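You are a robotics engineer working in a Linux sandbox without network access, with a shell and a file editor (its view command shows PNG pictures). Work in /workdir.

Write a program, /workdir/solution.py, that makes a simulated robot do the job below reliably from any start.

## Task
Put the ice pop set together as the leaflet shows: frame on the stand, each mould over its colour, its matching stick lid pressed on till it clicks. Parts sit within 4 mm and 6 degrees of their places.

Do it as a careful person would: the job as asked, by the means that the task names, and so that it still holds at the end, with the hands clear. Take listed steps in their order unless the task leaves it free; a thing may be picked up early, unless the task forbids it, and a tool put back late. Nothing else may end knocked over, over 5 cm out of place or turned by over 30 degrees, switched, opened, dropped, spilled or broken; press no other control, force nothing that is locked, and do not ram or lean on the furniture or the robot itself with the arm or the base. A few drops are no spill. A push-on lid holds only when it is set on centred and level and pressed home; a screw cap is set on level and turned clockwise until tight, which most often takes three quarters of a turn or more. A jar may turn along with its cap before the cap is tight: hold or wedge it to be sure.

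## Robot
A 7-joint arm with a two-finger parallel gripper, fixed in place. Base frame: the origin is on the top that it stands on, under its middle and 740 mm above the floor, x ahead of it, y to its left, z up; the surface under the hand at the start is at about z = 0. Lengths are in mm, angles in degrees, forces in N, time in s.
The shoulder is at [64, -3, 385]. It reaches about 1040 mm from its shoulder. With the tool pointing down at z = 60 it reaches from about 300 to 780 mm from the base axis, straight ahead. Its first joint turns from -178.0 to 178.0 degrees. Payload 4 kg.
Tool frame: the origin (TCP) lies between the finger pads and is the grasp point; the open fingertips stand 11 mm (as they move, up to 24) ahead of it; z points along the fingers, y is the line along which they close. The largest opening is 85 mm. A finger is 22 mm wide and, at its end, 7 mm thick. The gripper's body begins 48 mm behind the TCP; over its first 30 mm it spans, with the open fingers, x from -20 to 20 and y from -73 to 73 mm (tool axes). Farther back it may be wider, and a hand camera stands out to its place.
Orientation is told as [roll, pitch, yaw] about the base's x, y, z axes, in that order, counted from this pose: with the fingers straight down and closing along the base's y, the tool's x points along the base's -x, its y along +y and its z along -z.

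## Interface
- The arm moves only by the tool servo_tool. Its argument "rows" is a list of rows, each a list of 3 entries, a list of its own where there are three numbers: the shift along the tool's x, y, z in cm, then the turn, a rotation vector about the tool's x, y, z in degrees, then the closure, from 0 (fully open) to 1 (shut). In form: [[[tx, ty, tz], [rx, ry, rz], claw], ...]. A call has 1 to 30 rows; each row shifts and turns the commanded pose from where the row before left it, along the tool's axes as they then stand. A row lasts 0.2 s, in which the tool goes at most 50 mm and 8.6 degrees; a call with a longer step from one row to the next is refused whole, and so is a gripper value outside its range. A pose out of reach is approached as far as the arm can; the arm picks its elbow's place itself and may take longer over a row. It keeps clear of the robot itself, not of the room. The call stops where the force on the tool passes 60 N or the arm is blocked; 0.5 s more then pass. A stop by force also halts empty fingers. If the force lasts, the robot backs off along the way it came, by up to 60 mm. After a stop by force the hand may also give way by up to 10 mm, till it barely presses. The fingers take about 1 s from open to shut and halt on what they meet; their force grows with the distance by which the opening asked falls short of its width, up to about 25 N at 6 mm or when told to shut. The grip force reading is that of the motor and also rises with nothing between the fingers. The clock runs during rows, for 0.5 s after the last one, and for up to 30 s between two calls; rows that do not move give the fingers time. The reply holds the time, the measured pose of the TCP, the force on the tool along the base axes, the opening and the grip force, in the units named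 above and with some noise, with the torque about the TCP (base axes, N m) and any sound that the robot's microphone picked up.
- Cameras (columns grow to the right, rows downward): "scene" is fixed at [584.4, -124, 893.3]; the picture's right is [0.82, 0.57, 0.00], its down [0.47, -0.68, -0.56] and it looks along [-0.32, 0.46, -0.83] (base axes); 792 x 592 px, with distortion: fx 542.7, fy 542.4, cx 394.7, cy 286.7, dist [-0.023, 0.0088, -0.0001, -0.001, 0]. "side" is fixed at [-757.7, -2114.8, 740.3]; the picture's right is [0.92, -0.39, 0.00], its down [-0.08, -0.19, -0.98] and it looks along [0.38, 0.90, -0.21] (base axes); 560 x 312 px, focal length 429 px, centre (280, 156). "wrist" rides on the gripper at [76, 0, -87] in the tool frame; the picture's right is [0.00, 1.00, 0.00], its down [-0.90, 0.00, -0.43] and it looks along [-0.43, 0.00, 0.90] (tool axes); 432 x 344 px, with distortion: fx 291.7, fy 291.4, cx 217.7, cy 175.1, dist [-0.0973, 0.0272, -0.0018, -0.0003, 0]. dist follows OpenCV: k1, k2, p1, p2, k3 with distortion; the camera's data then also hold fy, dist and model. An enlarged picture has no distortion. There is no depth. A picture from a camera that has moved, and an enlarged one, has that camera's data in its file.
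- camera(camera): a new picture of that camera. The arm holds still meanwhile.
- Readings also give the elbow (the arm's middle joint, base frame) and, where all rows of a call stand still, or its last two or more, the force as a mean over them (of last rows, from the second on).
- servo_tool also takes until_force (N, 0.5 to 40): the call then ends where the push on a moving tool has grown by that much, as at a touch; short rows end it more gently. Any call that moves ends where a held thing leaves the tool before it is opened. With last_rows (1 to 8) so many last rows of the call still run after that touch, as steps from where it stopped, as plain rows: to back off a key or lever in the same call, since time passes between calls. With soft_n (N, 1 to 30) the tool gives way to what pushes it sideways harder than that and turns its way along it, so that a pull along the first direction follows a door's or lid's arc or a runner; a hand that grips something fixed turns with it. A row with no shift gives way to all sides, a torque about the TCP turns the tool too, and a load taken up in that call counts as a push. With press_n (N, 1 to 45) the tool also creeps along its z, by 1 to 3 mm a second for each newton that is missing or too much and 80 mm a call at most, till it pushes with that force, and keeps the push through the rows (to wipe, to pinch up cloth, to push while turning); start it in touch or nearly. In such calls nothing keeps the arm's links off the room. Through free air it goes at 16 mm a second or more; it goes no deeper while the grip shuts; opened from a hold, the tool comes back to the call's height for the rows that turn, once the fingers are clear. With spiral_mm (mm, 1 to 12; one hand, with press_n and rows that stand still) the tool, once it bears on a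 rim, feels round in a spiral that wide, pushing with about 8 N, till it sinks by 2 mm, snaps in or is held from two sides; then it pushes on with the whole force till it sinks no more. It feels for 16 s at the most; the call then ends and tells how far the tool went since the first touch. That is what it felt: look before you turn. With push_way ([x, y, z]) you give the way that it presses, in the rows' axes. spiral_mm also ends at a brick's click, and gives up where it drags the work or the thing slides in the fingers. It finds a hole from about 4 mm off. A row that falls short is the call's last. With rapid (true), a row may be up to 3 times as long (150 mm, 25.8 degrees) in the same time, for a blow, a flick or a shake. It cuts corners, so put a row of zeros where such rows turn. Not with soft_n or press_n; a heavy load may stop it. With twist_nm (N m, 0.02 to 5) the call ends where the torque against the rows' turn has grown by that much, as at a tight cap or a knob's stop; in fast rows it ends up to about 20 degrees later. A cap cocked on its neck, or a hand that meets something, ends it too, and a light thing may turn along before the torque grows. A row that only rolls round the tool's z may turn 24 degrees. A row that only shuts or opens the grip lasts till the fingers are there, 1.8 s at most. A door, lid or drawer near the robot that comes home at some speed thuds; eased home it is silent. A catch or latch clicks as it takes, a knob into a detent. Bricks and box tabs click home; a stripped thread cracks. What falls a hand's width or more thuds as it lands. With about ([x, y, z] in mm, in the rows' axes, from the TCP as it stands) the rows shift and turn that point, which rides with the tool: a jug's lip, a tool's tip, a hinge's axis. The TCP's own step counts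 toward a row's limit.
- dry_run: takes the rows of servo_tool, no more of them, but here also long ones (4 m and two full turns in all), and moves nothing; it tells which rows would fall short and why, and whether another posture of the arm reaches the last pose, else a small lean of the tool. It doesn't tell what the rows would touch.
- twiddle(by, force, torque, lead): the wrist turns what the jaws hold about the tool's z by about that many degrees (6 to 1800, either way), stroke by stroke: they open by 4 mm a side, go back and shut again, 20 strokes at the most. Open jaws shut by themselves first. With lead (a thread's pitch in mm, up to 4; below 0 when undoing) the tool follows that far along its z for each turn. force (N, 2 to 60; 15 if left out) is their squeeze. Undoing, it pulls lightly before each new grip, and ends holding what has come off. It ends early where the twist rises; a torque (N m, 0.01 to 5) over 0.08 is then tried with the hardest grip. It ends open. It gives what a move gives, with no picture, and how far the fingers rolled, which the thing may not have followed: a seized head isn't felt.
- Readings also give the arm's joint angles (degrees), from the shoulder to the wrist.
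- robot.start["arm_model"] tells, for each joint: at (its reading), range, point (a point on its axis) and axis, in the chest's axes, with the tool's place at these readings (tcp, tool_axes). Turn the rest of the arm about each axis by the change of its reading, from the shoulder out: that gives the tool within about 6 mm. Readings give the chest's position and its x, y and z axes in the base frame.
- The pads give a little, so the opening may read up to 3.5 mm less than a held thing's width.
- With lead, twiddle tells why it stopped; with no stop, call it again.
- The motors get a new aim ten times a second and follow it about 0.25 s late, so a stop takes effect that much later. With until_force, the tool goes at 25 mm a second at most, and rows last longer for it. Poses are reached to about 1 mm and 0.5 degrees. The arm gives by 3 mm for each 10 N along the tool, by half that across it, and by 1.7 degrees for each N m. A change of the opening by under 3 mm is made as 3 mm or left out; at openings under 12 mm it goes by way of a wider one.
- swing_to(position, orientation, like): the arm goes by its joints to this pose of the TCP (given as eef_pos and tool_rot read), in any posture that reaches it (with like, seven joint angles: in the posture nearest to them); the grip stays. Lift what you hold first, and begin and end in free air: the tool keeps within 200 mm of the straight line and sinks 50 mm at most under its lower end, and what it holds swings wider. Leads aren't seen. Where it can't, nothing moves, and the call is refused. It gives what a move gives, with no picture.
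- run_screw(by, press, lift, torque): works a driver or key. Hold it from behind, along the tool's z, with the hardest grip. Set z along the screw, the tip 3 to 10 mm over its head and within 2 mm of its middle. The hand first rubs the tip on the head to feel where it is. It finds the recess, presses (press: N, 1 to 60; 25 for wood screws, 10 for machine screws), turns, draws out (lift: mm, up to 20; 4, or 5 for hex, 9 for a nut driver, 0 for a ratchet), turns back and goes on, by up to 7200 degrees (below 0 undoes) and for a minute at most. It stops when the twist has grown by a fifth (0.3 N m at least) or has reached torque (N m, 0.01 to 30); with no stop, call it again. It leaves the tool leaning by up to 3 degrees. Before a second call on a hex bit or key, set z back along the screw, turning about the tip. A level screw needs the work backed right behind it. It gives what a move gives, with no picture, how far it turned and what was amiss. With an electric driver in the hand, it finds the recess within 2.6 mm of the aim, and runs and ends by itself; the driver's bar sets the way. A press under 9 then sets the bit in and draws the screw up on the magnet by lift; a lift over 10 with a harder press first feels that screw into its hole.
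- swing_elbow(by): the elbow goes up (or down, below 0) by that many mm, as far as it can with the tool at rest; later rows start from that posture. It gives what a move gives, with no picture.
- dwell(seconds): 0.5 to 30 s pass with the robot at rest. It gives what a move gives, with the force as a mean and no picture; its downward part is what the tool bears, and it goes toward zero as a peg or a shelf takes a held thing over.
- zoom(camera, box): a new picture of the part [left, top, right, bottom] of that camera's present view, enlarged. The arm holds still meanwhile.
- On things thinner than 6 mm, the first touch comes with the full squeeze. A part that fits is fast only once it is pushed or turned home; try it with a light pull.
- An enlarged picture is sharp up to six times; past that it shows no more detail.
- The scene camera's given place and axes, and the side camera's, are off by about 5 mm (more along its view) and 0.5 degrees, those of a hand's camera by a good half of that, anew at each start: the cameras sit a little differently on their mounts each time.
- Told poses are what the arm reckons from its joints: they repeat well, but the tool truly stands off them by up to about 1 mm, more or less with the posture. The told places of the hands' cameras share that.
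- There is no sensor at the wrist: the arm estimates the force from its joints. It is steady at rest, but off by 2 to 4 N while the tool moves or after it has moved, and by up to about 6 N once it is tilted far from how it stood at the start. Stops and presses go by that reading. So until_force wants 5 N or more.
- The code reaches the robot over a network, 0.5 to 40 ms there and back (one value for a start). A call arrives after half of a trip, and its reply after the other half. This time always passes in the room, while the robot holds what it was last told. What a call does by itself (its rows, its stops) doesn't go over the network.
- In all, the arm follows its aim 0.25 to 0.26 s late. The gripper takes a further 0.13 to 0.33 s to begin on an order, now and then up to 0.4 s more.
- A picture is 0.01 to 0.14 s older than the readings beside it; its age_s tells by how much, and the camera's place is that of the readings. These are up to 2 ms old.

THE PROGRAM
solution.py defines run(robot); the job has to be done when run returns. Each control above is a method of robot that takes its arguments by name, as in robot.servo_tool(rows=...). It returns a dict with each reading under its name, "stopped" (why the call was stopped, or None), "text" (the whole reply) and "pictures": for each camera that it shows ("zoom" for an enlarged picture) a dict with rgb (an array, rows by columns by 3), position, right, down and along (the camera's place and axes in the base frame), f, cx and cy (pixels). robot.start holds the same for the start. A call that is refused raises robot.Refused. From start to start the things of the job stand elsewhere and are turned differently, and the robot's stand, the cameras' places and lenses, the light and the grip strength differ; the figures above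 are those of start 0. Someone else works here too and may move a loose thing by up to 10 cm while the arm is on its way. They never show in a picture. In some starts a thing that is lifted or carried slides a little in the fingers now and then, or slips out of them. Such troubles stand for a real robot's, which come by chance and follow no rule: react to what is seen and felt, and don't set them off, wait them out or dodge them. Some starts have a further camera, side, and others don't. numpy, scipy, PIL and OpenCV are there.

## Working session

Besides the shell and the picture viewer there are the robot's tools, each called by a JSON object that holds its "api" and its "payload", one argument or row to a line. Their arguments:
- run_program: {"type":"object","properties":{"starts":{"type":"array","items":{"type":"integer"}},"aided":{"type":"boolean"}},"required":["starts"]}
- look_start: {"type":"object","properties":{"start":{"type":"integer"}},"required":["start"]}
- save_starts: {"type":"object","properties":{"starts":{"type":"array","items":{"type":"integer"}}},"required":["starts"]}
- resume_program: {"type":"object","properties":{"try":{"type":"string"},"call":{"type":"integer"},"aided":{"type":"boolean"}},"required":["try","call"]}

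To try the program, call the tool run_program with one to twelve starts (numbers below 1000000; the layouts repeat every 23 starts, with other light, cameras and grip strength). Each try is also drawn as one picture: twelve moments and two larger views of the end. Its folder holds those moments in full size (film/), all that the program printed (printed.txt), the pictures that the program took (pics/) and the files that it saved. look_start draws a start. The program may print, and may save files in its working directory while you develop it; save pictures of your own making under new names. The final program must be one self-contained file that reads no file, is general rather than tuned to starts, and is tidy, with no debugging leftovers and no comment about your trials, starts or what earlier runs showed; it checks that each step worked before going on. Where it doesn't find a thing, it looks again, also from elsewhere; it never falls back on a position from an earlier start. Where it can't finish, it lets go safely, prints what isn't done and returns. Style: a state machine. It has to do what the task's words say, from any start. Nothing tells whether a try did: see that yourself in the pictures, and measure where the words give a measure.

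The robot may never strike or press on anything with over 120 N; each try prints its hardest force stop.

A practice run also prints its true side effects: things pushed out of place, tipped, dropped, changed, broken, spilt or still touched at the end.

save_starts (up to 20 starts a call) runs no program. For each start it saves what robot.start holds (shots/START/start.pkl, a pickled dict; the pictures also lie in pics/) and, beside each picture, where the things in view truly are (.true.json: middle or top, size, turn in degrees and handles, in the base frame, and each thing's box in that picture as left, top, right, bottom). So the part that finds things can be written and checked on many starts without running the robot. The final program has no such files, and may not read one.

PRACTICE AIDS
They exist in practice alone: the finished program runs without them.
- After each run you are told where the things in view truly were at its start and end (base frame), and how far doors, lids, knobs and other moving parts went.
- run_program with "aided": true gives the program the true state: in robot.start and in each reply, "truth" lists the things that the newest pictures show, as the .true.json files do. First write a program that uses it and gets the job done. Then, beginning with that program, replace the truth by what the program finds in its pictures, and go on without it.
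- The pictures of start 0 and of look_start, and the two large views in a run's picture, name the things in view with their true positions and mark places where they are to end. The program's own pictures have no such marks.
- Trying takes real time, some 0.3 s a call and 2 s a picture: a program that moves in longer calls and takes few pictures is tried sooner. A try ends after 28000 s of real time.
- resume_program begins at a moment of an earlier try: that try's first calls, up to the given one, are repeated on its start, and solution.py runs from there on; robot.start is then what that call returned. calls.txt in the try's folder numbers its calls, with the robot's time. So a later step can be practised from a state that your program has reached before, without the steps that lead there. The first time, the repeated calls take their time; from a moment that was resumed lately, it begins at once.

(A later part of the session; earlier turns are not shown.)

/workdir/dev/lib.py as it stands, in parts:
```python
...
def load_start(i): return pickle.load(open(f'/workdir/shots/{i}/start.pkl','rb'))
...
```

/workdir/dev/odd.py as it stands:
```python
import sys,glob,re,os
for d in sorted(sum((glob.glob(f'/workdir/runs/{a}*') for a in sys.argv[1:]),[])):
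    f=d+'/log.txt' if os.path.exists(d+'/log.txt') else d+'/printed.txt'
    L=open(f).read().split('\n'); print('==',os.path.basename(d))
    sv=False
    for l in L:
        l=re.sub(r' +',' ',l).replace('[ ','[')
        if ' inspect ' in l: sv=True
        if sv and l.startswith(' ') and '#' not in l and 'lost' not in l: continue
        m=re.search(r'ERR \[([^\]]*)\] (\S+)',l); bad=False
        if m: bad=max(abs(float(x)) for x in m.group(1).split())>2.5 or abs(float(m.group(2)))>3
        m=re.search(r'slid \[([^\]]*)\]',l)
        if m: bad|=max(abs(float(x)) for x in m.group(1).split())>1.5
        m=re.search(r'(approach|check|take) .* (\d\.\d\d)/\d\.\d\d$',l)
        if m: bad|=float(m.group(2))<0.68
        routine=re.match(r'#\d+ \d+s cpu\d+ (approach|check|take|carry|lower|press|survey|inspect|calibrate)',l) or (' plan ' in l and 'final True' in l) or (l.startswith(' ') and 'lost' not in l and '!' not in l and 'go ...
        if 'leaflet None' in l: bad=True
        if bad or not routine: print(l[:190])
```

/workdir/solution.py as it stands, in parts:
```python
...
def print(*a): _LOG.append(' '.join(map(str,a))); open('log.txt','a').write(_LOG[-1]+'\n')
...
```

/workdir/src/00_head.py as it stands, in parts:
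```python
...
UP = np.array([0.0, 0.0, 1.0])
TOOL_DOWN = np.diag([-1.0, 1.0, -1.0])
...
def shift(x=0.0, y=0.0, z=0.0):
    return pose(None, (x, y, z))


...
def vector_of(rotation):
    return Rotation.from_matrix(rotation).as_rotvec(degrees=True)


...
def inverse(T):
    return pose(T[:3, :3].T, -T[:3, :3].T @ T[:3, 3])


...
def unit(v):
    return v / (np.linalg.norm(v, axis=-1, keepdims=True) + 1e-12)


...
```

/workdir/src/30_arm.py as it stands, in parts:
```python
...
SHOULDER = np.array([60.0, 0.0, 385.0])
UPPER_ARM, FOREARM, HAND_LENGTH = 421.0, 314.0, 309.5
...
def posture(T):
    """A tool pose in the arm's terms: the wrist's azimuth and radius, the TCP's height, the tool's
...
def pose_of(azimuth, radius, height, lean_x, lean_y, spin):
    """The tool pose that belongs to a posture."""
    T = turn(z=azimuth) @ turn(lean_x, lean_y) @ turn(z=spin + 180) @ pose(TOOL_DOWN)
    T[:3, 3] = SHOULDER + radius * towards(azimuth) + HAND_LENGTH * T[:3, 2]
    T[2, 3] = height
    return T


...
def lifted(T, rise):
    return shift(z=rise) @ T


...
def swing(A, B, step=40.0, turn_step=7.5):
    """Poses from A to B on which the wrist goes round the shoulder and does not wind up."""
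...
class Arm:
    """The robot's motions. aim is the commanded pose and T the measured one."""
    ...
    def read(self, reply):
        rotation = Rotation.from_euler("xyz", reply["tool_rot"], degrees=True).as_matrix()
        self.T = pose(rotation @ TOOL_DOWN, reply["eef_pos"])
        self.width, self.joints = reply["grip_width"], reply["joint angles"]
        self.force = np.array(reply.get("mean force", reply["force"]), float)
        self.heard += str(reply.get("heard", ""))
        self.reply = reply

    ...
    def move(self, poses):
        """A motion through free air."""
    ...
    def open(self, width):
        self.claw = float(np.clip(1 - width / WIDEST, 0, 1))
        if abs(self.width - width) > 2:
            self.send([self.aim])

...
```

```bash
cd /workdir && cat > dev/drops.sh <<'E'
#!/bin/sh
# condensed log from the first drop on
for d in "$@"; do python /workdir/dev/odd.py $d | awk '/INJECTED|left the tool/{f=1} f||/==/' | grep -v "'thud'} " | sed -E 's/ cpu[0-9]+//; s/( [01]\.[0-9]{2}\/[01]\.[0-9]{2}){3}$//; s/out of reach, approached as far as the arm can//; s/; the commanded pose is now the measured one//; s/^(#[0-9]+) [0-9]+s/\1/' | cut -c1-150 | head -${N:-60}; done
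E
chmod +x dev/drops.sh; dev/drops.sh 012_start3 012_start6 012_start7 012_start12
```

```text
== 012_start3
carry: INJECTED drop of yellow lid at row 25 of 28
#159 choose yellow lid [273.5 50.1 33.2] y122.6 t107.1 ERR [-1.5 -0.9 0.2] 0.6 tilt 107
#159 plan yellow lid w4 lean90 open40 c152 final False [424. 327. 28.]
#184 choose yellow lid [423.2 330.8 33.3] y0.7 t107.1 ERR [-0.8 -1.2 0.3] 0.7 tilt 107
#184 plan yellow lid w50 lean50 open72 c118 final False [312. 153. 121.]
#207 choose yellow lid [310.1 151.9 95.3] y-93.1 t1.1 ERR [-1.9 -0.1 0.3] -0.1 tilt 0
carry: INJECTED drop of orange lid at row 12 of 29
#245 choose orange lid [416.1 162.5 31.1] y177.4 t95.2 ERR [-0.9 -0.5 1.1] 0.4 tilt 95
#245 plan orange lid w26 lean50 open48 c80 final False [431. 329. 28.]
#270 choose orange lid [427.5 333.1 33. ] y30.7 t107.1 ERR [-0.5 -0.9 -0. ] 0.7 tilt 107
#270 plan orange lid w50 lean40 open72 c124 final False [312. 221. 121.]
 #281 ! stopped in row 8: the held thing left the tool {} [386.8, 296.3, 166.6] [-0.2, 5.3, 4.1] 25.9
 #281 ! move off [65.6 74.8 -40.4] 97.1 joints [-15.4, 73.0, -54.5, 88.8, 3.4, 60.1, 55.1] F [-0.2 5.3 4.1]
carry: stopped in row 8: the held thing left the tool
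#291 choose orange lid [380.1 297.4 32.7] y-10.9 t107.1 ERR [-0.9 -0.6 -0.3] 0.1 tilt 107
#291 plan orange lid w12 lean105 open34 c106 final False [424. 327. 29.]
#298 take w12.1 bias [0. -0. -0. 0. 0. 0.] 0.12/0.04
#302 carry slid [8.8 -0.1 -9.1 -0. -15.9 -0. ] [424.3 343.4 125.9] y0.3 t91.0 ERR [0.3 1.4 19.9] 0.3 tilt 107 0.13/0.04 0.00/0.54
lower: the orange lid did not go down to its place
#308 carry slid [-0.3 0.2 1. -0. -0.4 0.1] [424.5 340.1 105.5] y0.2 t106.6 ERR [-0.5 -3.9 16.5] 0.2 tilt 120 0.80/0.09 0.44/0.17
#321 choose orange lid [424.7 345.1 32.8] y0.0 t107.0 ERR [-0.3 -0.9 -0.2] 0.0 tilt 107
#321 plan orange lid w50 lean40 open72 c117 final False [312. 221. 121.]
#344 choose orange lid [310.9 220.6 95.5] y91.4 t0.6 ERR [-1.1 -0.4 0.5] 0.4 tilt 0
 #358 ! stopped in row 2: it sank and bears again, or is held from two sides {'the tool went since the first touch': [-2.6, -5.6, -5.7]} [309.7, 2
carry: INJECTED drop of red lid at row 13 of 29
#384 choose red lid [365.1 67. 31.3] y0.2 t96.3 ERR [-0.9 -1. 0.3] 0.2 tilt 96
#384 plan red lid w12 lean75 open34 c101 final False [424. 327. 29.]
#408 choose red lid [425.3 341.2 32.7] y0.6 t107.0 ERR [0.3 -0.8 -0.3] 0.6 tilt 107
#408 plan red lid w26 lean75 open48 c99 final False [310. 289. 121.]
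#432 choose red lid [310.2 287.7 95.7] y89.7 t0.9 ERR [0.2 -1.3 0.7] 0.7 tilt 0
carry: INJECTED drop of purple lid at row 21 of 29
#473 choose purple lid [281.7 148.5 88. ] y94.4 t71.7 ERR [-0.3 -1.5 1. ] 2.4 tilt 71
plan: no way to move the purple lid was found
#481 choose purple lid [281.8 149.2 87.8] y93.8 t71.0 ERR [-0.2 -0.8 0.8] 1.8 tilt 71
plan: no way to move the purple lid was found
#489 choose purple lid [281.9 148.4 87. ] y94.5 t71.8 ERR [-0.1 -1.6 -0. ] 2.5 tilt 71
plan: no way to move the purple lid was found
#504 choose purple lid [281.9 149.1 87.8] y96.0 t71.5 ERR [-0.1 -0.9 0.8] 4.0 tilt 71
plan: no way to move the purple lid was found
carry: INJECTED drop of blue lid at row 2 of 11
#522 choose blue lid [299.8 50.6 54.6] y-95.4 t129.1 ERR [-0.2 -0.4 0.6] -0.4 tilt 129
#522 plan blue lid w30 lean120 open52 c125 final False [418. 351. 38.]
#546 choose blue lid [425. 339.2 43. ] y-59.3 t111.2 ERR [0. -0.8 -1. ] 0.7 tilt 112
#546 plan blue lid w12 lean50 open34 c84 final False [238. 220. 121.]
#581 choose blue lid lost 
#601 choose blue lid lost 
carry: INJECTED drop of green lid at row 10 of 31
#619 choose green lid [439. 43.9 61.5] y136.4 t0.4 ERR [1. -0.1 0.5] 0.4 tilt 1
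 blue mould lost
 purple lid lost
 blue lid lost
#696 choose blue mould lost
 #709 gone {'purple mould'}
#746 choose blue mould lost
#754 choose purple mould [238.5 152.7 64.8] y90.6 t0.0 ERR [-0.5 -0.3 -0.2] 0.6 tilt 0
 blue mould lost
 purple lid lost
 blue lid lost
Not done: blue mould, purple lid, blue lid
== 012_start6
carry: INJECTED drop of yellow lid at row 2 of 9
 #189 gone {'purple lid'}
#191 choose yellow lid [370.8 -84.1 97.1] y-135.5 t53.0 ERR [-0.2 -0.1 -0.9] -0.5 tilt 53
 #195 ! MOVED short stadium wall [18.0, -293.0, 37.0] y-45.0 t0 -> [-11.0, -322.0, 37.0] y-45.0 t0
 #196 ! {'': 'row 17 (row 17: joint 6, 7 at its end (1 is at the shoulder); short by 2.0 mm and 6.0 degrees)'} [320.2, -109.7, 194.7] [-0.4, 0.5
 #197 ! move off [-3.1 -0.6 -1.1] 9.2 joints [-62.2, 95.6, -123.8, 131.9, -110.1, -117.4, 175.2] F [-0.5 0.5 1.2]
choose: the arm did not get to its pose
 #199 ! MOVED short stadium wall [-11.0, -322.0, 37.0] y-45.0 t0 -> [18.0, -293.0, 37.0] y-45.0 t0
 #201 ! MOVED short stadium wall [18.0, -293.0, 37.0] y-45.0 t0 -> [-11.0, -322.0, 37.0] y-45.0 t0
 #202 ! {'': 'row 17 (row 17: joint 6, 7 at its end (1 is at the shoulder); short by 2.0 mm and 6.0 degrees)'} [320.3, -110.5, 195.4] [-1.9, 0.6
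 #203 ! move off [-3.1 -1.1 -0.3] 9.1 joints [-62.5, 95.5, -123.7, 131.6, -110.2, -117.3, 175.7] F [-1.68 0.69 2.93]
choose: the arm did not get to its pose
 #205 ! MOVED short stadium wall [-11.0, -322.0, 37.0] y-45.0 t0 -> [18.0, -293.0, 37.0] y-45.0 t0
 #207 ! MOVED short stadium wall [18.0, -293.0, 37.0] y-45.0 t0 -> [-11.0, -322.0, 37.0] y-45.0 t0
 #208 ! {'': 'row 17 (row 17: joint 6, 7 at its end (1 is at the shoulder); short by 2.0 mm and 6.0 degrees)'} [320.5, -110.4, 195.2] [-1.1, -0.
 #209 ! move off [-2.6 -1.3 -0.6] 9.2 joints [-62.4, 95.5, -123.8, 131.9, -110.0, -117.3, 175.3] F [-1.1 -0.85 0.94]
choose: the arm did not get to its pose
 #211 ! MOVED short stadium wall [-11.0, -322.0, 37.0] y-45.0 t0 -> [18.0, -293.0, 37.0] y-45.0 t0
 #213 ! MOVED short stadium wall [18.0, -293.0, 37.0] y-45.0 t0 -> [-11.0, -322.0, 37.0] y-45.0 t0
 #214 ! {'': 'row 17 (row 17: joint 6, 7 at its end (1 is at the shoulder); short by 2.0 mm and 6.0 degrees)'} [320.2, -110.0, 195.3] [-1.1, 0.8
 #215 ! move off [-3.2 -0.8 -0.6] 9.0 joints [-62.2, 95.6, -123.8, 131.8, -110.2, -117.4, 175.5] F [-1.08 0.74 1.63]
choose: the arm did not get to its pose
 #217 ! MOVED short stadium wall [-11.0, -322.0, 37.0] y-45.0 t0 -> [18.0, -293.0, 37.0] y-45.0 t0
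 #219 ! MOVED short stadium wall [18.0, -293.0, 37.0] y-45.0 t0 -> [-11.0, -322.0, 37.0] y-45.0 t0
 #220 ! {'': 'row 17 (row 17: joint 6, 7 at its end (1 is at the shoulder); short by 2.0 mm and 6.0 degrees)'} [319.9, -110.0, 195.1] [-2.4, 1.2
 #221 ! move off [-3.1 -1. -0.7] 9.1 joints [-62.3, 95.5, -123.8, 131.9, -110.1, -117.4, 175.2] F [-2.55 1.16 -0.29]
choose: the arm did not get to its pose
 #223 ! MOVED short stadium wall [-11.0, -322.0, 37.0] y-45.0 t0 -> [18.0, -293.0, 37.0] y-45.0 t0
 #225 ! MOVED short stadium wall [18.0, -293.0, 37.0] y-45.0 t0 -> [-11.0, -322.0, 37.0] y-45.0 t0
 #226 ! {'': 'row 17 (row 17: joint 6, 7 at its end (1 is at the shoulder); short by 2.0 mm and 6.0 degrees)'} [319.5, -110.1, 195.3] [-1.6, 0.6
 #227 ! move off [-2.9 -1. -0.5] 9.5 joints [-62.6, 95.6, -124.0, 131.9, -110.2, -117.2, 175.1] F [-1.69 0.51 1.32]
choose: the arm did not get to its pose
 #229 ! MOVED short stadium wall [-11.0, -322.0, 37.0] y-45.0 t0 -> [18.0, -293.0, 37.0] y-45.0 t0
 #231 ! MOVED short stadium wall [18.0, -293.0, 37.0] y-45.0 t0 -> [-11.0, -322.0, 37.0] y-45.0 t0
 #232 ! {'': 'row 17 (row 17: joint 6, 7 at its end (1 is at the shoulder); short by 2.0 mm and 6.0 degrees)'} [320.2, -109.3, 195.1] [-2.5, 0.0
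 #233 ! move off [-2.6 -0.7 -0.7] 9.1 joints [-62.1, 95.5, -123.8, 131.9, -110.1, -117.4, 175.2] F [-2.49 0.19 0.53]
choose: the arm did not get to its pose
 #235 ! MOVED short stadium wall [-11.0, -322.0, 37.0] y-45.0 t0 -> [18.0, -293.0, 37.0] y-45.0 t0
 #237 ! MOVED short stadium wall [18.0, -293.0, 37.0] y-45.0 t0 -> [-11.0, -322.0, 37.0] y-45.0 t0
 #238 ! {'': 'row 17 (row 17: joint 6, 7 at its end (1 is at the shoulder); short by 2.0 mm and 6.0 degrees)'} [319.7, -109.7, 195.0] [-1.7, -0.
 #239 ! move off [-3. -1.1 -0.7] 9.0 joints [-62.2, 95.5, -123.7, 131.6, -110.3, -117.4, 175.6] F [-1.86 -0.7 0.32]
choose: the arm did not get to its pose
 #241 ! MOVED short stadium wall [-11.0, -322.0, 37.0] y-45.0 t0 -> [18.0, -293.0, 37.0] y-45.0 t0
 #243 ! MOVED short stadium wall [18.0, -293.0, 37.0] y-45.0 t0 -> [-11.0, -322.0, 37.0] y-45.0 t0
 #244 ! {'': 'row 17 (row 17: joint 6, 7 at its end (1 is at the shoulder); short by 2.0 mm and 6.0 degrees)'} [319.6, -110.8, 194.9] [-2.2, -1.
 #245 ! move off [-2.7 -0.8 -0.8] 9.1 joints [-62.2, 95.5, -123.6, 131.7, -110.1, -117.4, 175.3] F [-2.31 -0.83 0.22]
choose: the arm did not get to its pose
 #247 ! MOVED short stadium wall [-11.0, -322.0, 37.0] y-45.0 t0 -> [18.0, -293.0, 37.0] y-45.0 t0
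 #249 ! MOVED short stadium wall [18.0, -293.0, 37.0] y-45.0 t0 -> [-11.0, -322.0, 37.0] y-45.0 t0
 #250 ! {'': 'row 17 (row 17: joint 6, 7 at its end (1 is at the shoulder); short by 2.0 mm and 6.0 degrees)'} [320.1, -109.1, 195.3] [-1.9, -0.
 #251 ! move off [-2.8 -0.3 -0.5] 8.7 joints [-62.1, 95.3, -123.8, 132.2, -110.1, -117.3, 175.3] F [-1.8 -0.85 -0.04]
choose: the arm did not get to its pose
 #253 ! MOVED short stadium wall [-11.0, -322.0, 37.0] y-45.0 t0 -> [18.0, -293.0, 37.0] y-45.0 t0
 #255 ! MOVED short stadium wall [18.0, -293.0, 37.0] y-45.0 t0 -> [-11.0, -322.0, 37.0] y-45.0 t0
 #256 ! {'': 'row 17 (row 17: joint 6, 7 at its end (1 is at the shoulder); short by 2.0 mm and 6.0 degrees)'} [320.0, -110.5, 195.6] [-2.2, 0.4
 #257 ! move off [-3. -1.3 -0.4] 9.3 joints [-62.3, 95.7, -124.0, 131.7, -110.2, -117.5, 175.3] F [-2.17 0.46 0.46]
choose: the arm did not get to its pose
 #259 ! MOVED short stadium wall [-11.0, -322.0, 37.0] y-45.0 t0 -> [18.0, -293.0, 37.0] y-45.0 t0
 #261 ! MOVED short stadium wall [18.0, -293.0, 37.0] y-45.0 t0 -> [-11.0, -322.0, 37.0] y-45.0 t0
== 012_start7
carry: INJECTED drop of yellow lid at row 6 of 9
#176 choose yellow lid [248.3 264. 84.4] y92.8 t107.0 ERR [0.3 -2. -0.6] -1.2 tilt 107
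#176 plan yellow lid w26 lean105 open48 c123 final False [491. 236. 28.]
#200 choose yellow lid [486.7 240. 32.5] y29.6 t107.0 ERR [-0.3 -1. -0.5] -0.4 tilt 107
#200 plan yellow lid w12 lean75 open34 c99 final False [473. 254. 29.]
#223 choose yellow lid [483.8 248.1 32.3] y-120.1 t107.0 ERR [0.8 -0.9 -0.7] -0.1 tilt 107
#223 plan yellow lid w26 lean75 open48 c99 final False [312. 302. 119.]
#234 carry slid [-0.5 -0.1 0.6 -0. 0.1 -0. ] [313. 302.1 179.2] y89.0 t0.2 ERR [4. -1.9 1.2] 0.0 tilt 0 0.71/0.85 0.51/0.77
#247 choose yellow lid [313.2 302.1 94.7] y89.1 t2.0 ERR [2.2 -0.9 -0.3] 0.1 tilt 0
carry: INJECTED drop of purple lid at row 8 of 12
#328 choose purple lid [290.6 221.7 32.7] y83.7 t107.0 ERR [0.6 -1.3 -0.3] -0.3 tilt 107
#328 plan purple lid w4 lean90 open26 c114 final False [484. 234. 28.]
#353 choose purple lid [484.9 237.3 32.6] y-0.6 t107.0 ERR [0.9 -1.7 -0.4] -0.6 tilt 107
#353 plan purple lid w26 lean105 open48 c99 final False [484. 234. 28.]
#376 choose purple lid [484.5 240. 32.3] y-0.8 t107.0 ERR [0.5 -2. -0.7] -0.8 tilt 107
#376 plan purple lid w26 lean90 open48 c84 final False [484. 234. 28.]
take: the fingers met something on the way to the purple lid
#393 choose purple lid [485.1 236.1 32.1] y0.1 t107.0 ERR [0.1 -1.9 -0.9] -0.9 tilt 107
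#393 plan purple lid w12 lean90 open34 c100 final False [478. 259. 29.]
#416 choose purple lid [484.3 246.5 32.3] y-150.5 t107.0 ERR [1.3 -1.5 -0.7] -0.5 tilt 107
#416 plan purple lid w50 lean50 open72 c139 final False [239. 303. 119.]
#438 choose purple lid [238.2 301. 93.4] y89.8 t1.3 ERR [-0.8 -2. -1.6] -1.2 tilt 0
#449 carry slid [-0.8 0.1 1.3 0. 0.7 -0. ] [238.8 303. 162.7] y89.0 t0.6 ERR [-0.2 -2. -3.3] 0.0 tilt 1 0.85/0.41 0.94/0.26
carry: INJECTED drop of blue lid at row 3 of 11
#475 choose blue lid [295.3 147.8 117.8] y88.8 t1.3 ERR [-0.7 -0.2 -1.2] -0.2 tilt 1
#486 carry slid [-0.6 -0. 1.1 -0.1 0.7 -0. ] [240.2 370.3 164.4] y89.5 t0.7 ERR [-0.8 -0.7 -2.6] -0.5 tilt 0 0.89/0.28 0.93/0.29
carry: INJECTED drop of green lid at row 16 of 19
#515 choose green lid [234.6 442.5 99.3] y90.9 t0.1 ERR [-0.4 -1.5 -1.7] -0.1 tilt 0
#526 carry slid [-0.6 0.2 0.4 -0.1 -0.2 0. ] [238.7 439.3 164.3] y89.4 t0.3 ERR [-0.3 -1.7 -2.7] -0.6 tilt 0 0.79/0.36 0.86/0.22
 #529 ! stopped in row 2: it sank and bears again, or is held from two sides {'the tool went since the first touch': [3.2, -3.2, -5.7]} [240.5, 43
The ice pop set is put together.
== 012_start12
carry: INJECTED drop of orange lid at row 4 of 11
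#181 choose orange lid [316.1 117.8 33.2] y-90.7 t107.1 ERR [0.1 -0.2 0.2] -0.7 tilt 107
#181 plan orange lid w12 lean105 open34 c116 final False [375. 377. 29.]
 #190 ! stopped in row 11: the held thing left the tool {} [389.4, 362.7, 131.6] [-2.4, 1.4, 2.9] 0.0
 #190 ! move off [14.3 -61.6 -0.1] 16.6 joints [26.8, 49.0, -33.1, 97.8, 36.4, 42.7, -4.4] F [-2.4 1.4 2.9]
carry: stopped in row 11: the held thing left the tool
#200 choose orange lid [391.6 297.1 33.1] y5.7 t107.1 ERR [0.6 0.1 0.1] -0.3 tilt 107
#200 plan orange lid w50 lean50 open72 c119 final False [261. 270. 120.]
#211 carry slid [3.3 0. 6.9 -0.1 2.1 0.1] [258.4 269.7 172. ] y-90.3 t2.0 ERR [-1.6 0.7 -1. ] -0.3 tilt 0 0.83/0.99 0.35/0.98
#222 choose orange lid [260.3 269.5 95. ] y-90.6 t0.9 ERR [0.3 -0.5 -0. ] -0.6 tilt 0
 #241 ! MOVED short stadium wall [220.0, -435.0, 37.0] y0.0 t0 -> [220.0, -395.0, 37.0] y0.0 t0
carry: INJECTED drop of red lid at row 19 of 29
#257 choose red lid [421.1 205.1 29.8] y-178.2 t92.9 ERR [0.1 0.1 -0.2] -0.2 tilt 93
#257 plan red lid w26 lean50 open48 c85 final False [262. 337. 120.]
#279 choose red lid [261.8 337.4 94.6] y89.9 t0.2 ERR [-0.2 0.4 -0.4] -0.1 tilt 0
carry: INJECTED drop of purple lid at row 13 of 28
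#314 choose purple lid [378.7 147.8 32.9] y58.8 t107.1 ERR [0.7 -0.2 -0.1] -0.2 tilt 107
#314 plan purple lid w12 lean75 open34 c98 final False [386. 383. 29.]
#338 choose purple lid [375.8 389.1 32.7] y59.9 t107.0 ERR [-0.2 0.1 -0.3] -0.1 tilt 107
#338 plan purple lid w50 lean60 open72 c148 final False [189. 203. 120.]
 #343 ! {'the forearm leant on something, up to 7 N': ''} [397.6, 376.4, 37.2] [-0.2, 0.7, 3.5] 72.5
 #345 ! MOVED leaflet [605.0, 278.0, 133.0] y-93.0 t0 -> [613.0, 277.0, 133.0] y-93.0 t0
#350 carry slid [-0.5 0.1 6.1 -0.2 2.3 0.3] [184.1 202.8 175.8] y-90.1 t2.4 ERR [-0.9 -0.2 0.8] -0.1 tilt 2 0.84/0.92 0.37/1.00
#362 choose purple lid [190.1 202.8 95.1] y-91.7 t0.3 ERR [0.1 -0.2 0.1] 0.3 tilt 0
#373 carry slid [2.2 -0. 9.2 -0.1 -0.5 -0. ] [188.1 203.3 156.8] y-90.2 t0.6 ERR [0.1 0.3 1.8] -0.2 tilt 0 0.87/0.48 0.95/0.20
carry: INJECTED drop of blue lid at row 6 of 13
#399 choose blue lid [245.4 112.6 50.5] y-91.2 t47.7 ERR [0.4 0.6 0.5] -1.2 tilt 47
#399 plan blue lid w12 lean75 open48 c91 final False [375. 378. 38.]
#411 carry slid [-0.9 -0. 2. -0. 0.9 -0.1] [374.7 391.2 113.9] y89.8 t112.0 ERR [-0.3 1.2 -1.1] -0.2 tilt 110 0.96/0.83 0.46/0.63
#423 choose blue lid [375.4 388.7 43.2] y90.4 t111.2 ERR [-0.6 -0.3 -0.8] 0.4 tilt 112
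#423 plan blue lid w12 lean50 open34 c63 final False [190. 271. 120.]
 #445 gone {'yellow lid'}
#445 choose blue lid [190.3 269.9 95.2] y87.9 t0.7 ERR [0.3 -0.1 0.2] -0.1 tilt 0
#453 choose yellow lid [261.5 201.5 94.3] y89.6 t1.2 ERR [-0.5 0.5 0.3] -0.4 tilt 0
carry: INJECTED drop of green lid at row 6 of 30
#488 choose green lid [377.4 180.9 43.2] y89.4 t111.2 ERR [0.4 -0.1 -0.8] 0.4 tilt 112
#488 plan green lid w12 lean90 open34 c55 final False [375. 378. 38.]
#511 choose green lid [375.1 394. 43.1] y90.0 t111.2 ERR [0.1 0. -0.9] -0.0 tilt 112
#511 plan green lid w12 lean50 open34 c63 final False [188. 339. 120.]
#522 carry slid [-1.3 0.2 2.7 0.1 0.9 -0.1] [187.9 337.7 178. ] y-90.3 t1.2 ERR [-0.1 -3.3 -1. ] -0.3 tilt 1 0.81/0.76 0.44/0.61
#545 choose green lid lost 
#553 choose green lid [188.1 336.7 94.9] y90.5 t0.5 ERR [0.1 -0.3 -0.1] 0.5 tilt 0
 #567 ! stopped in row 2: it sank and bears again, or is held from two sides {'the tool went since the first touch': [0.3, -2.7, -5.5]} [188.8, 33
The ice pop set is put together.
```

View /workdir/runs/012_start2/film.png

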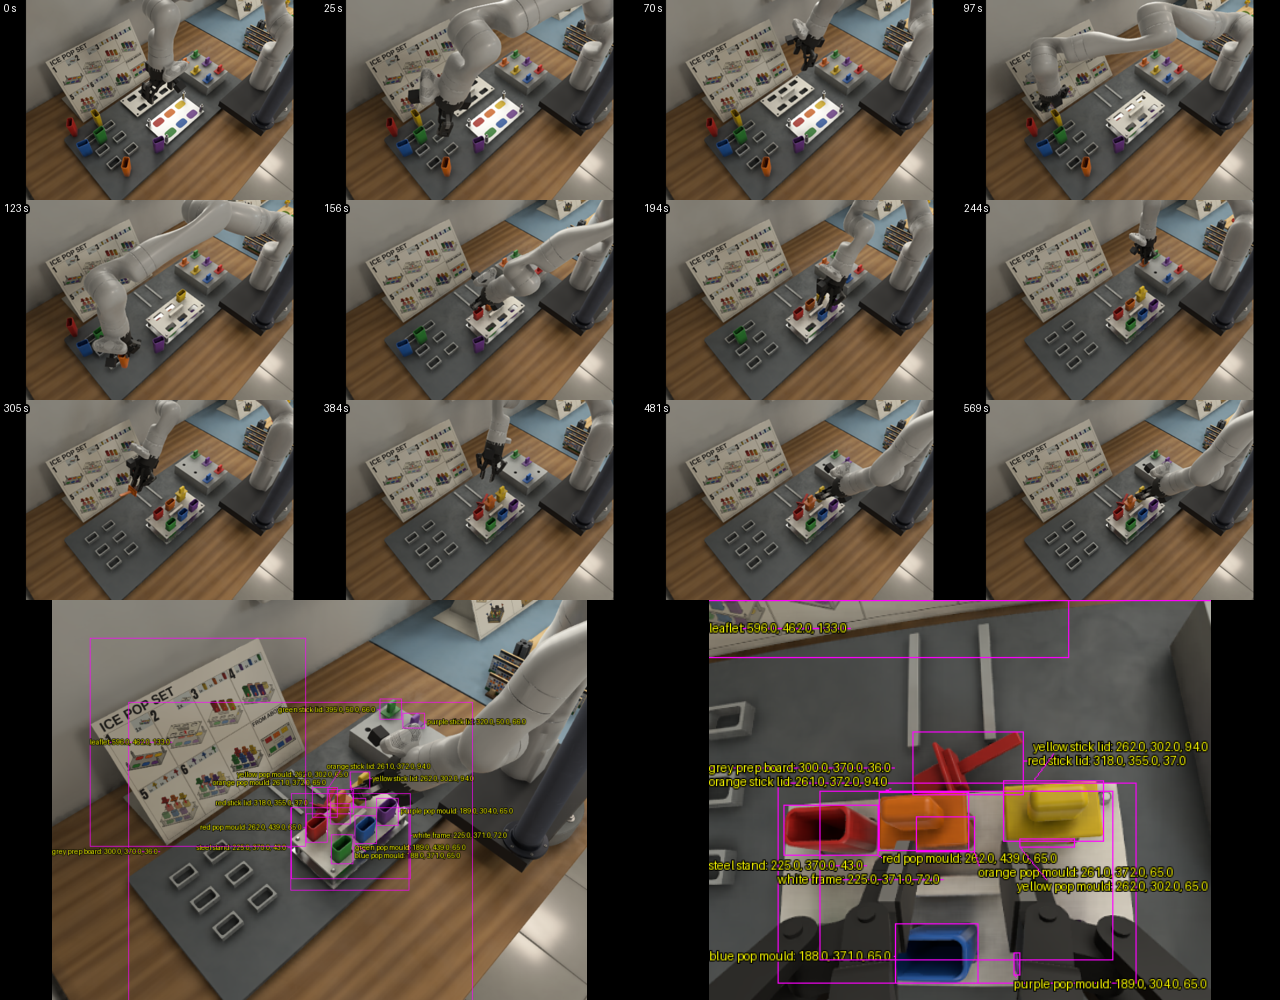

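```bash
cd /workdir && cat src/00_head.py src/10_shapes.py src/20_vision.py src/30_arm.py > solution.py && cat >> solution.py <<'E'

def model_elbow(T):
    line = T[:3, 3] - HAND_LENGTH * T[:3, 2] - SHOULDER
    span = np.linalg.norm(line)
    along = (UPPER_ARM ** 2 - FOREARM ** 2 + span ** 2) / (2 * span)
    return SHOULDER+unit(line) * along + unit(UP - line * line[2] / span ** 2) * math.sqrt(UPPER_ARM ** 2 - along ** 2)
def run(robot):
    np.set_printoptions(precision=0,suppress=True)
    arm=Arm(robot); arm.claw=0
    def st(s): print(s,arm.T[:3,3],posture(arm.T),arm.joints,arm.reply['elbow'],model_elbow(arm.T),arm.reply['t'])
    def dry(poses):
        rows=[];a=arm.aim
        for T in poses:
            s,a=inverse(a)@T,T; rows.append([(s[:3,3]/10).tolist(),vector_of(s[:3,:3]).tolist(),0])
        r=robot.dry_run(rows=rows); print({k:v for k,v in r.items() if k not in robot.start or k in('text','stopped')})
    st('start')
    dry([lifted(arm.aim,10)])
    dry([lifted(arm.aim,100),shift(900)@arm.aim,lifted(arm.aim,100)])
    r=robot.swing_elbow(by=200); arm.read(r); print(r['text'][:300]); st('elbow'); arm.aim=arm.T
    r=robot.swing_elbow(by=200); arm.read(r); print(r['text'][:300]); st('elbow'); arm.aim=arm.T
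    H=pose_of(30,420,380,0,0,0)
    dry(swing(arm.aim,H,150,30))
    r=robot.swing_to(position=H[:3,3].tolist(),orientation=Rotation.from_matrix(H[:3,:3]@TOOL_DOWN).as_euler('xyz',degrees=True).tolist(),like=[30,20,0,95,0,65,90]); arm.read(r); print(r['text'][:200]); st('swung'); arm.aim=arm.T
    for lean,spin in (((60,0),0),((60,0),-90),((0,0),90),((-60,0),90),((-60,0),-90),((0,0),0),((0,0),0)):
        try: arm.move(swing(arm.aim,pose_of(30,420,300,*lean,spin)))
        except Setback as e: print(e)
        st(str((lean,spin)))
E
```

```text
(no output)
```

{"api": "resume_program", "payload": {
  "try": "012_start6",
  "call": 197,
  "aided": true
}}

```text
start 6: the program ran to its end; ended at 325 s after 13 calls; force stops 0; side effects: none; picture: runs/013_start6/film.png
truly, at the start (base frame, mm): white frame middle [619.0, 46.0, 34.0], turned -135.0 degrees; red pop mould middle [725.0, 272.0, 57.0], turned -135.0 degrees; orange pop mould middle [603.0, 393.0, 57.0], turned 62.0 degrees; yellow pop mould middle [635.0, 269.0, 57.0], turned 35.0 degrees; green pop mould middle [788.0, 433.0, 57.0], turned 29.0 degrees; blue pop mould middle [964.0, 189.0, 11.0], turned 58.0 degrees; purple pop mould middle [672.0, 325.0, 57.0], turned -135.0 degrees; red stick lid middle [279.0, -67.0, 66.0], turned -135.0 degrees; orange stick lid middle [445.0, -113.0, 66.0], turned -135.0 degrees; yellow stick lid middle [392.0, -60.0, 66.0], turned -135.0 degrees; green stick lid middle [385.0, -173.0, 66.0], turned -135.0 degrees; blue stick lid middle [339.0, -7.0, 66.0], turned -135.0 degrees; purple stick lid middle [332.0, -120.0, 66.0], turned -135.0 degrees; leaflet middle [713.0, -146.0, 133.0], turned -133.0 degrees; grey prep board middle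 [544.0, 120.0, 36.0], turned -135.0 degrees; steel stand middle [491.0, 173.0, 43.0], turned -135.0 degrees
truly, at the end (base frame, mm): white frame middle [492.0, 173.0, 72.0], turned -135.0 degrees; red pop mould middle [566.0, 196.0, 65.0], turned -135.0 degrees; orange pop mould middle [517.0, 147.0, 65.0], turned 45.0 degrees; yellow pop mould middle [471.0, 100.0, 65.0], turned 45.0 degrees; green pop mould middle [515.0, 247.0, 65.0], turned 45.0 degrees; blue pop mould middle [468.0, 200.0, 65.0], turned -135.0 degrees; purple pop mould middle [419.0, 150.0, 65.0], turned -135.0 degrees; red stick lid middle [279.0, -67.0, 66.0], turned -135.0 degrees; orange stick lid middle [445.0, -113.0, 66.0], turned -135.0 degrees; yellow stick lid middle [371.0, -84.0, 98.0], turned -135.0 degrees; green stick lid middle [385.0, -173.0, 66.0], turned -135.0 degrees; blue stick lid middle [339.0, -7.0, 66.0], turned -135.0 degrees; purple stick lid middle [331.0, -121.0, 66.0], turned -135.0 degrees; steel stand middle [491.0, 173.0, 43.0], turned -135.0 degrees; grey prep board middle [545.0, 120.0, 36.0], turned -135.0 degrees
r); short by 12.0 mm and 0.0 degrees; another posture of the arm reaches the last pose)'}
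t: 288.8
eef_pos: [320.2, -109.8, 194.6]
tool_rot: [-0.4, 1.1, -111.6]
force: [-0.5, 0.6, 1.2]
moment: [-0.21, -0.03, 0.08]
grip_width: 84.8
grip_force: 0.0
joint angles: [-62.2, 95.6, -123.8, 131.9, -110.1, -117.4, 175.2]
elbow: [242.1, -378.1, 349.0]
out of reach, approached as far as the arm can:
elbow [ 320. -110.  195.] [-24. 285. 195.   1.   0.  92.] [-62.2, 95.6, -123.8, 131.9, -110.1, -117.4, 175.2] [242.1, -378.1, 349.0] [187. -57. 782.] 288.8
t: 289.7
eef_pos: [320.2, -109.8, 194.7]
tool_rot: [-0.4, 1.1, -111.6]
force: [-0.5, 0.6, 1.3]
moment: [-0.2, -0.03, 0.07]
grip_width: 84.8
grip_force: 0.0
joint angles: [-62.2, 95.6, -123.8, 131.9, -110.1, -117.4, 175.2]
elbow: [242.1, -378.1, 349.0]
out of reach, approached as far as the arm can: 
elbow [ 320. -110.  195.] [-24. 285. 195.   1.   0.  92.] [-62.2, 95.6, -123.8, 131.9, -110.1, -117.4, 175.2] [242.1, -378.1, 349.0] [187. -57. 782.] 289.7
{'stopped': None, 'text': 'every row is in reach', 'every row is in reach': ''}
t: 301.2
eef_pos: [423.7, 210.0, 379.1]
tool_rot: [0.1, 0.2, -149.8]
force: [-2.3, 1.0, 0.3]
moment: [-0.17, -0.23, -0.12]
grip_width: 84.8
grip_force: 0.1
joint angles: [63.7, 20.0, 46.9, 93.0, -15.0
swung [424. 210. 379.] [ 30. 419. 379.  -0.  -0.   0.] [63.7, 20.0, 46.9, 93.0, -15.0, 73.4, 15.9] [132.1, 128.8, 779.1] [165.  61. 788.] 301.2
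((60, 0), 0) [290. 443. 302.] [ 30. 420. 302.  60.  -0.  -0.] [45.1, 37.9, 21.9, 111.5, -78.9, 77.2, 56.8] [248.0, 180.0, 715.0] [279. 126. 722.] 303.5
((60, 0), -90) [290. 442. 300.] [ 30. 419. 300.  60.  -0. -90.] [48.4, 39.0, 27.2, 112.0, -80.7, 80.4, -32.2] [241.9, 196.2, 709.8] [280. 126. 721.] 306.4
((0, 0), 90) [424. 209. 301.] [ 30. 420. 301.   0.   0.  90.] [46.2, 21.9, 22.8, 101.3, -10.1, 58.8, 100.6] [175.1, 110.9, 773.9] [194.  76. 777.] 312.2
((-60, 0), 90) [557. -22. 301.] [ 30. 419. 301. -60.  -0.  90.] [66.3, 48.7, 56.8, 112.5, 39.2, 33.6, 63.3] [195.9, 288.9, 659.1] [278. 126. 722.] 314.5
((-60, 0), -90) [558. -22. 300.] [ 30. 420. 300. -60.   0. -90.] [76.1, 74.8, 90.4, 112.6, -35.2, 33.3, -48.0] [168.9, 393.0, 489.0] [280. 128. 720.] 319.9
((0, 0), 0) [424. 210. 301.] [ 30. 421. 301.  -0.   0.  -0.] [67.2, 27.9, 54.0, 101.9, -24.9, 63.1, 25.3] [146.1, 183.1, 753.8] [193.  78. 777.] 323.4
((0, 0), 0) [424. 210. 300.] [ 30. 421. 300.  -0.   0.  -0.] [67.1, 27.9, 54.0, 101.9, -25.0, 63.1, 25.3] [146.1, 183.1, 753.8] [194.  77. 777.] 324.7
```

```bash
cd /workdir && head -c 1500 runs/013_start6/printed.txt; python - <<'E'
exec(open('/workdir/dev/lib.py').read())
s=load_start(0); print(s['arm_model'])
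E
```

```text
start [ 320. -110.  195.] [-24. 285. 195.   1.   0.  92.] [-62.2, 95.6, -123.8, 131.9, -110.1, -117.4, 175.2] [242.1, -378.1, 349.0] [187. -57. 782.] 287.9
{'stopped': None, 'text': 'every row is in reach', 'every row is in reach': ''}
{'stopped': None, 'text': 'would fall short: row 1, 2, 3 (row 1: joint 6, 7 at its end (1 is at the shoulder); short by 12.0 mm and 0.0 degrees; another posture of the arm reaches the last pose)', 'would fall short': 'row 1, 2, 3 (row 1: joint 6, 7 at its end (1 is at the shoulder); short by 12.0 mm and 0.0 degrees; another posture of the arm reaches the last pose)'}
t: 288.8
eef_pos: [320.2, -109.8, 194.6]
tool_rot: [-0.4, 1.1, -111.6]
force: [-0.5, 0.6, 1.2]
moment: [-0.21, -0.03, 0.08]
grip_width: 84.8
grip_force: 0.0
joint angles: [-62.2, 95.6, -123.8, 131.9, -110.1, -117.4, 175.2]
elbow: [242.1, -378.1, 349.0]
out of reach, approached as far as the arm can:
elbow [ 320. -110.  195.] [-24. 285. 195.   1.   0.  92.] [-62.2, 95.6, -123.8, 131.9, -110.1, -117.4, 175.2] [242.1, -378.1, 349.0] [187. -57. 782.] 288.8
t: 289.7
eef_pos: [320.2, -109.8, 194.7]
tool_rot: [-0.4, 1.1, -111.6]
force: [-0.5, 0.6, 1.3]
moment: [-0.2, -0.03, 0.07]
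grip_width: 84.8
grip_force: 0.0
joint angles: [-62.2, 95.6, -123.8, 131.9, -110.1, -117.4, 175.2]
elbow: [242.1, -378.1, 349.0]
out of reach, approached as far as the arm can: 
elbow [ 320. -110.  195.] [-24. 285. 195.   1.   0.  92.] [-62.2, 95.6, -123.8, 131.9, -110.1, -117.4, 175.2] [242.1, -378.1, 349.0] [18{'at': [54.78, 19.11, -4.45, 94.22, 1.57, 66.7, 120.43], 'range': [[-175.0, 175.0], [-126.0, 126.0], [-175.0, 175.0], [2.0, 145.0], [-175.0, 175.0], [-117.0, 117.0], [-175.0, 175.0]], 'point': [[60.0, 0.0, -128.3], [64.4, -3.1, 0.0], [109.3, 49.5, 198.8], [143.6, 109.0, 397.8], [235.0, 277.5, 315.6], [284.1, 361.5, 273.7], [283.9, 361.7, 106.3]], 'axis': [[0.0, 0.0, 1.0], [-0.8169, 0.5767, 0.0], [-0.1888, -0.2675, -0.9449], [-0.8567, 0.5152, 0.0254], [-0.4648, -0.7924, 0.3951], [-0.8625, 0.506, 0.0002], [-0.0001, -0.0004, 1.0]], 'slides': [False, False, False, False, False, False, False], 'tcp': [283.9, 361.7, -35.8], 'tool_axes': [[-1.0, -0.0006, -0.0001], [-0.0006, 1.0, 0.0004], [0.0001, 0.0004, -1.0]]}
```

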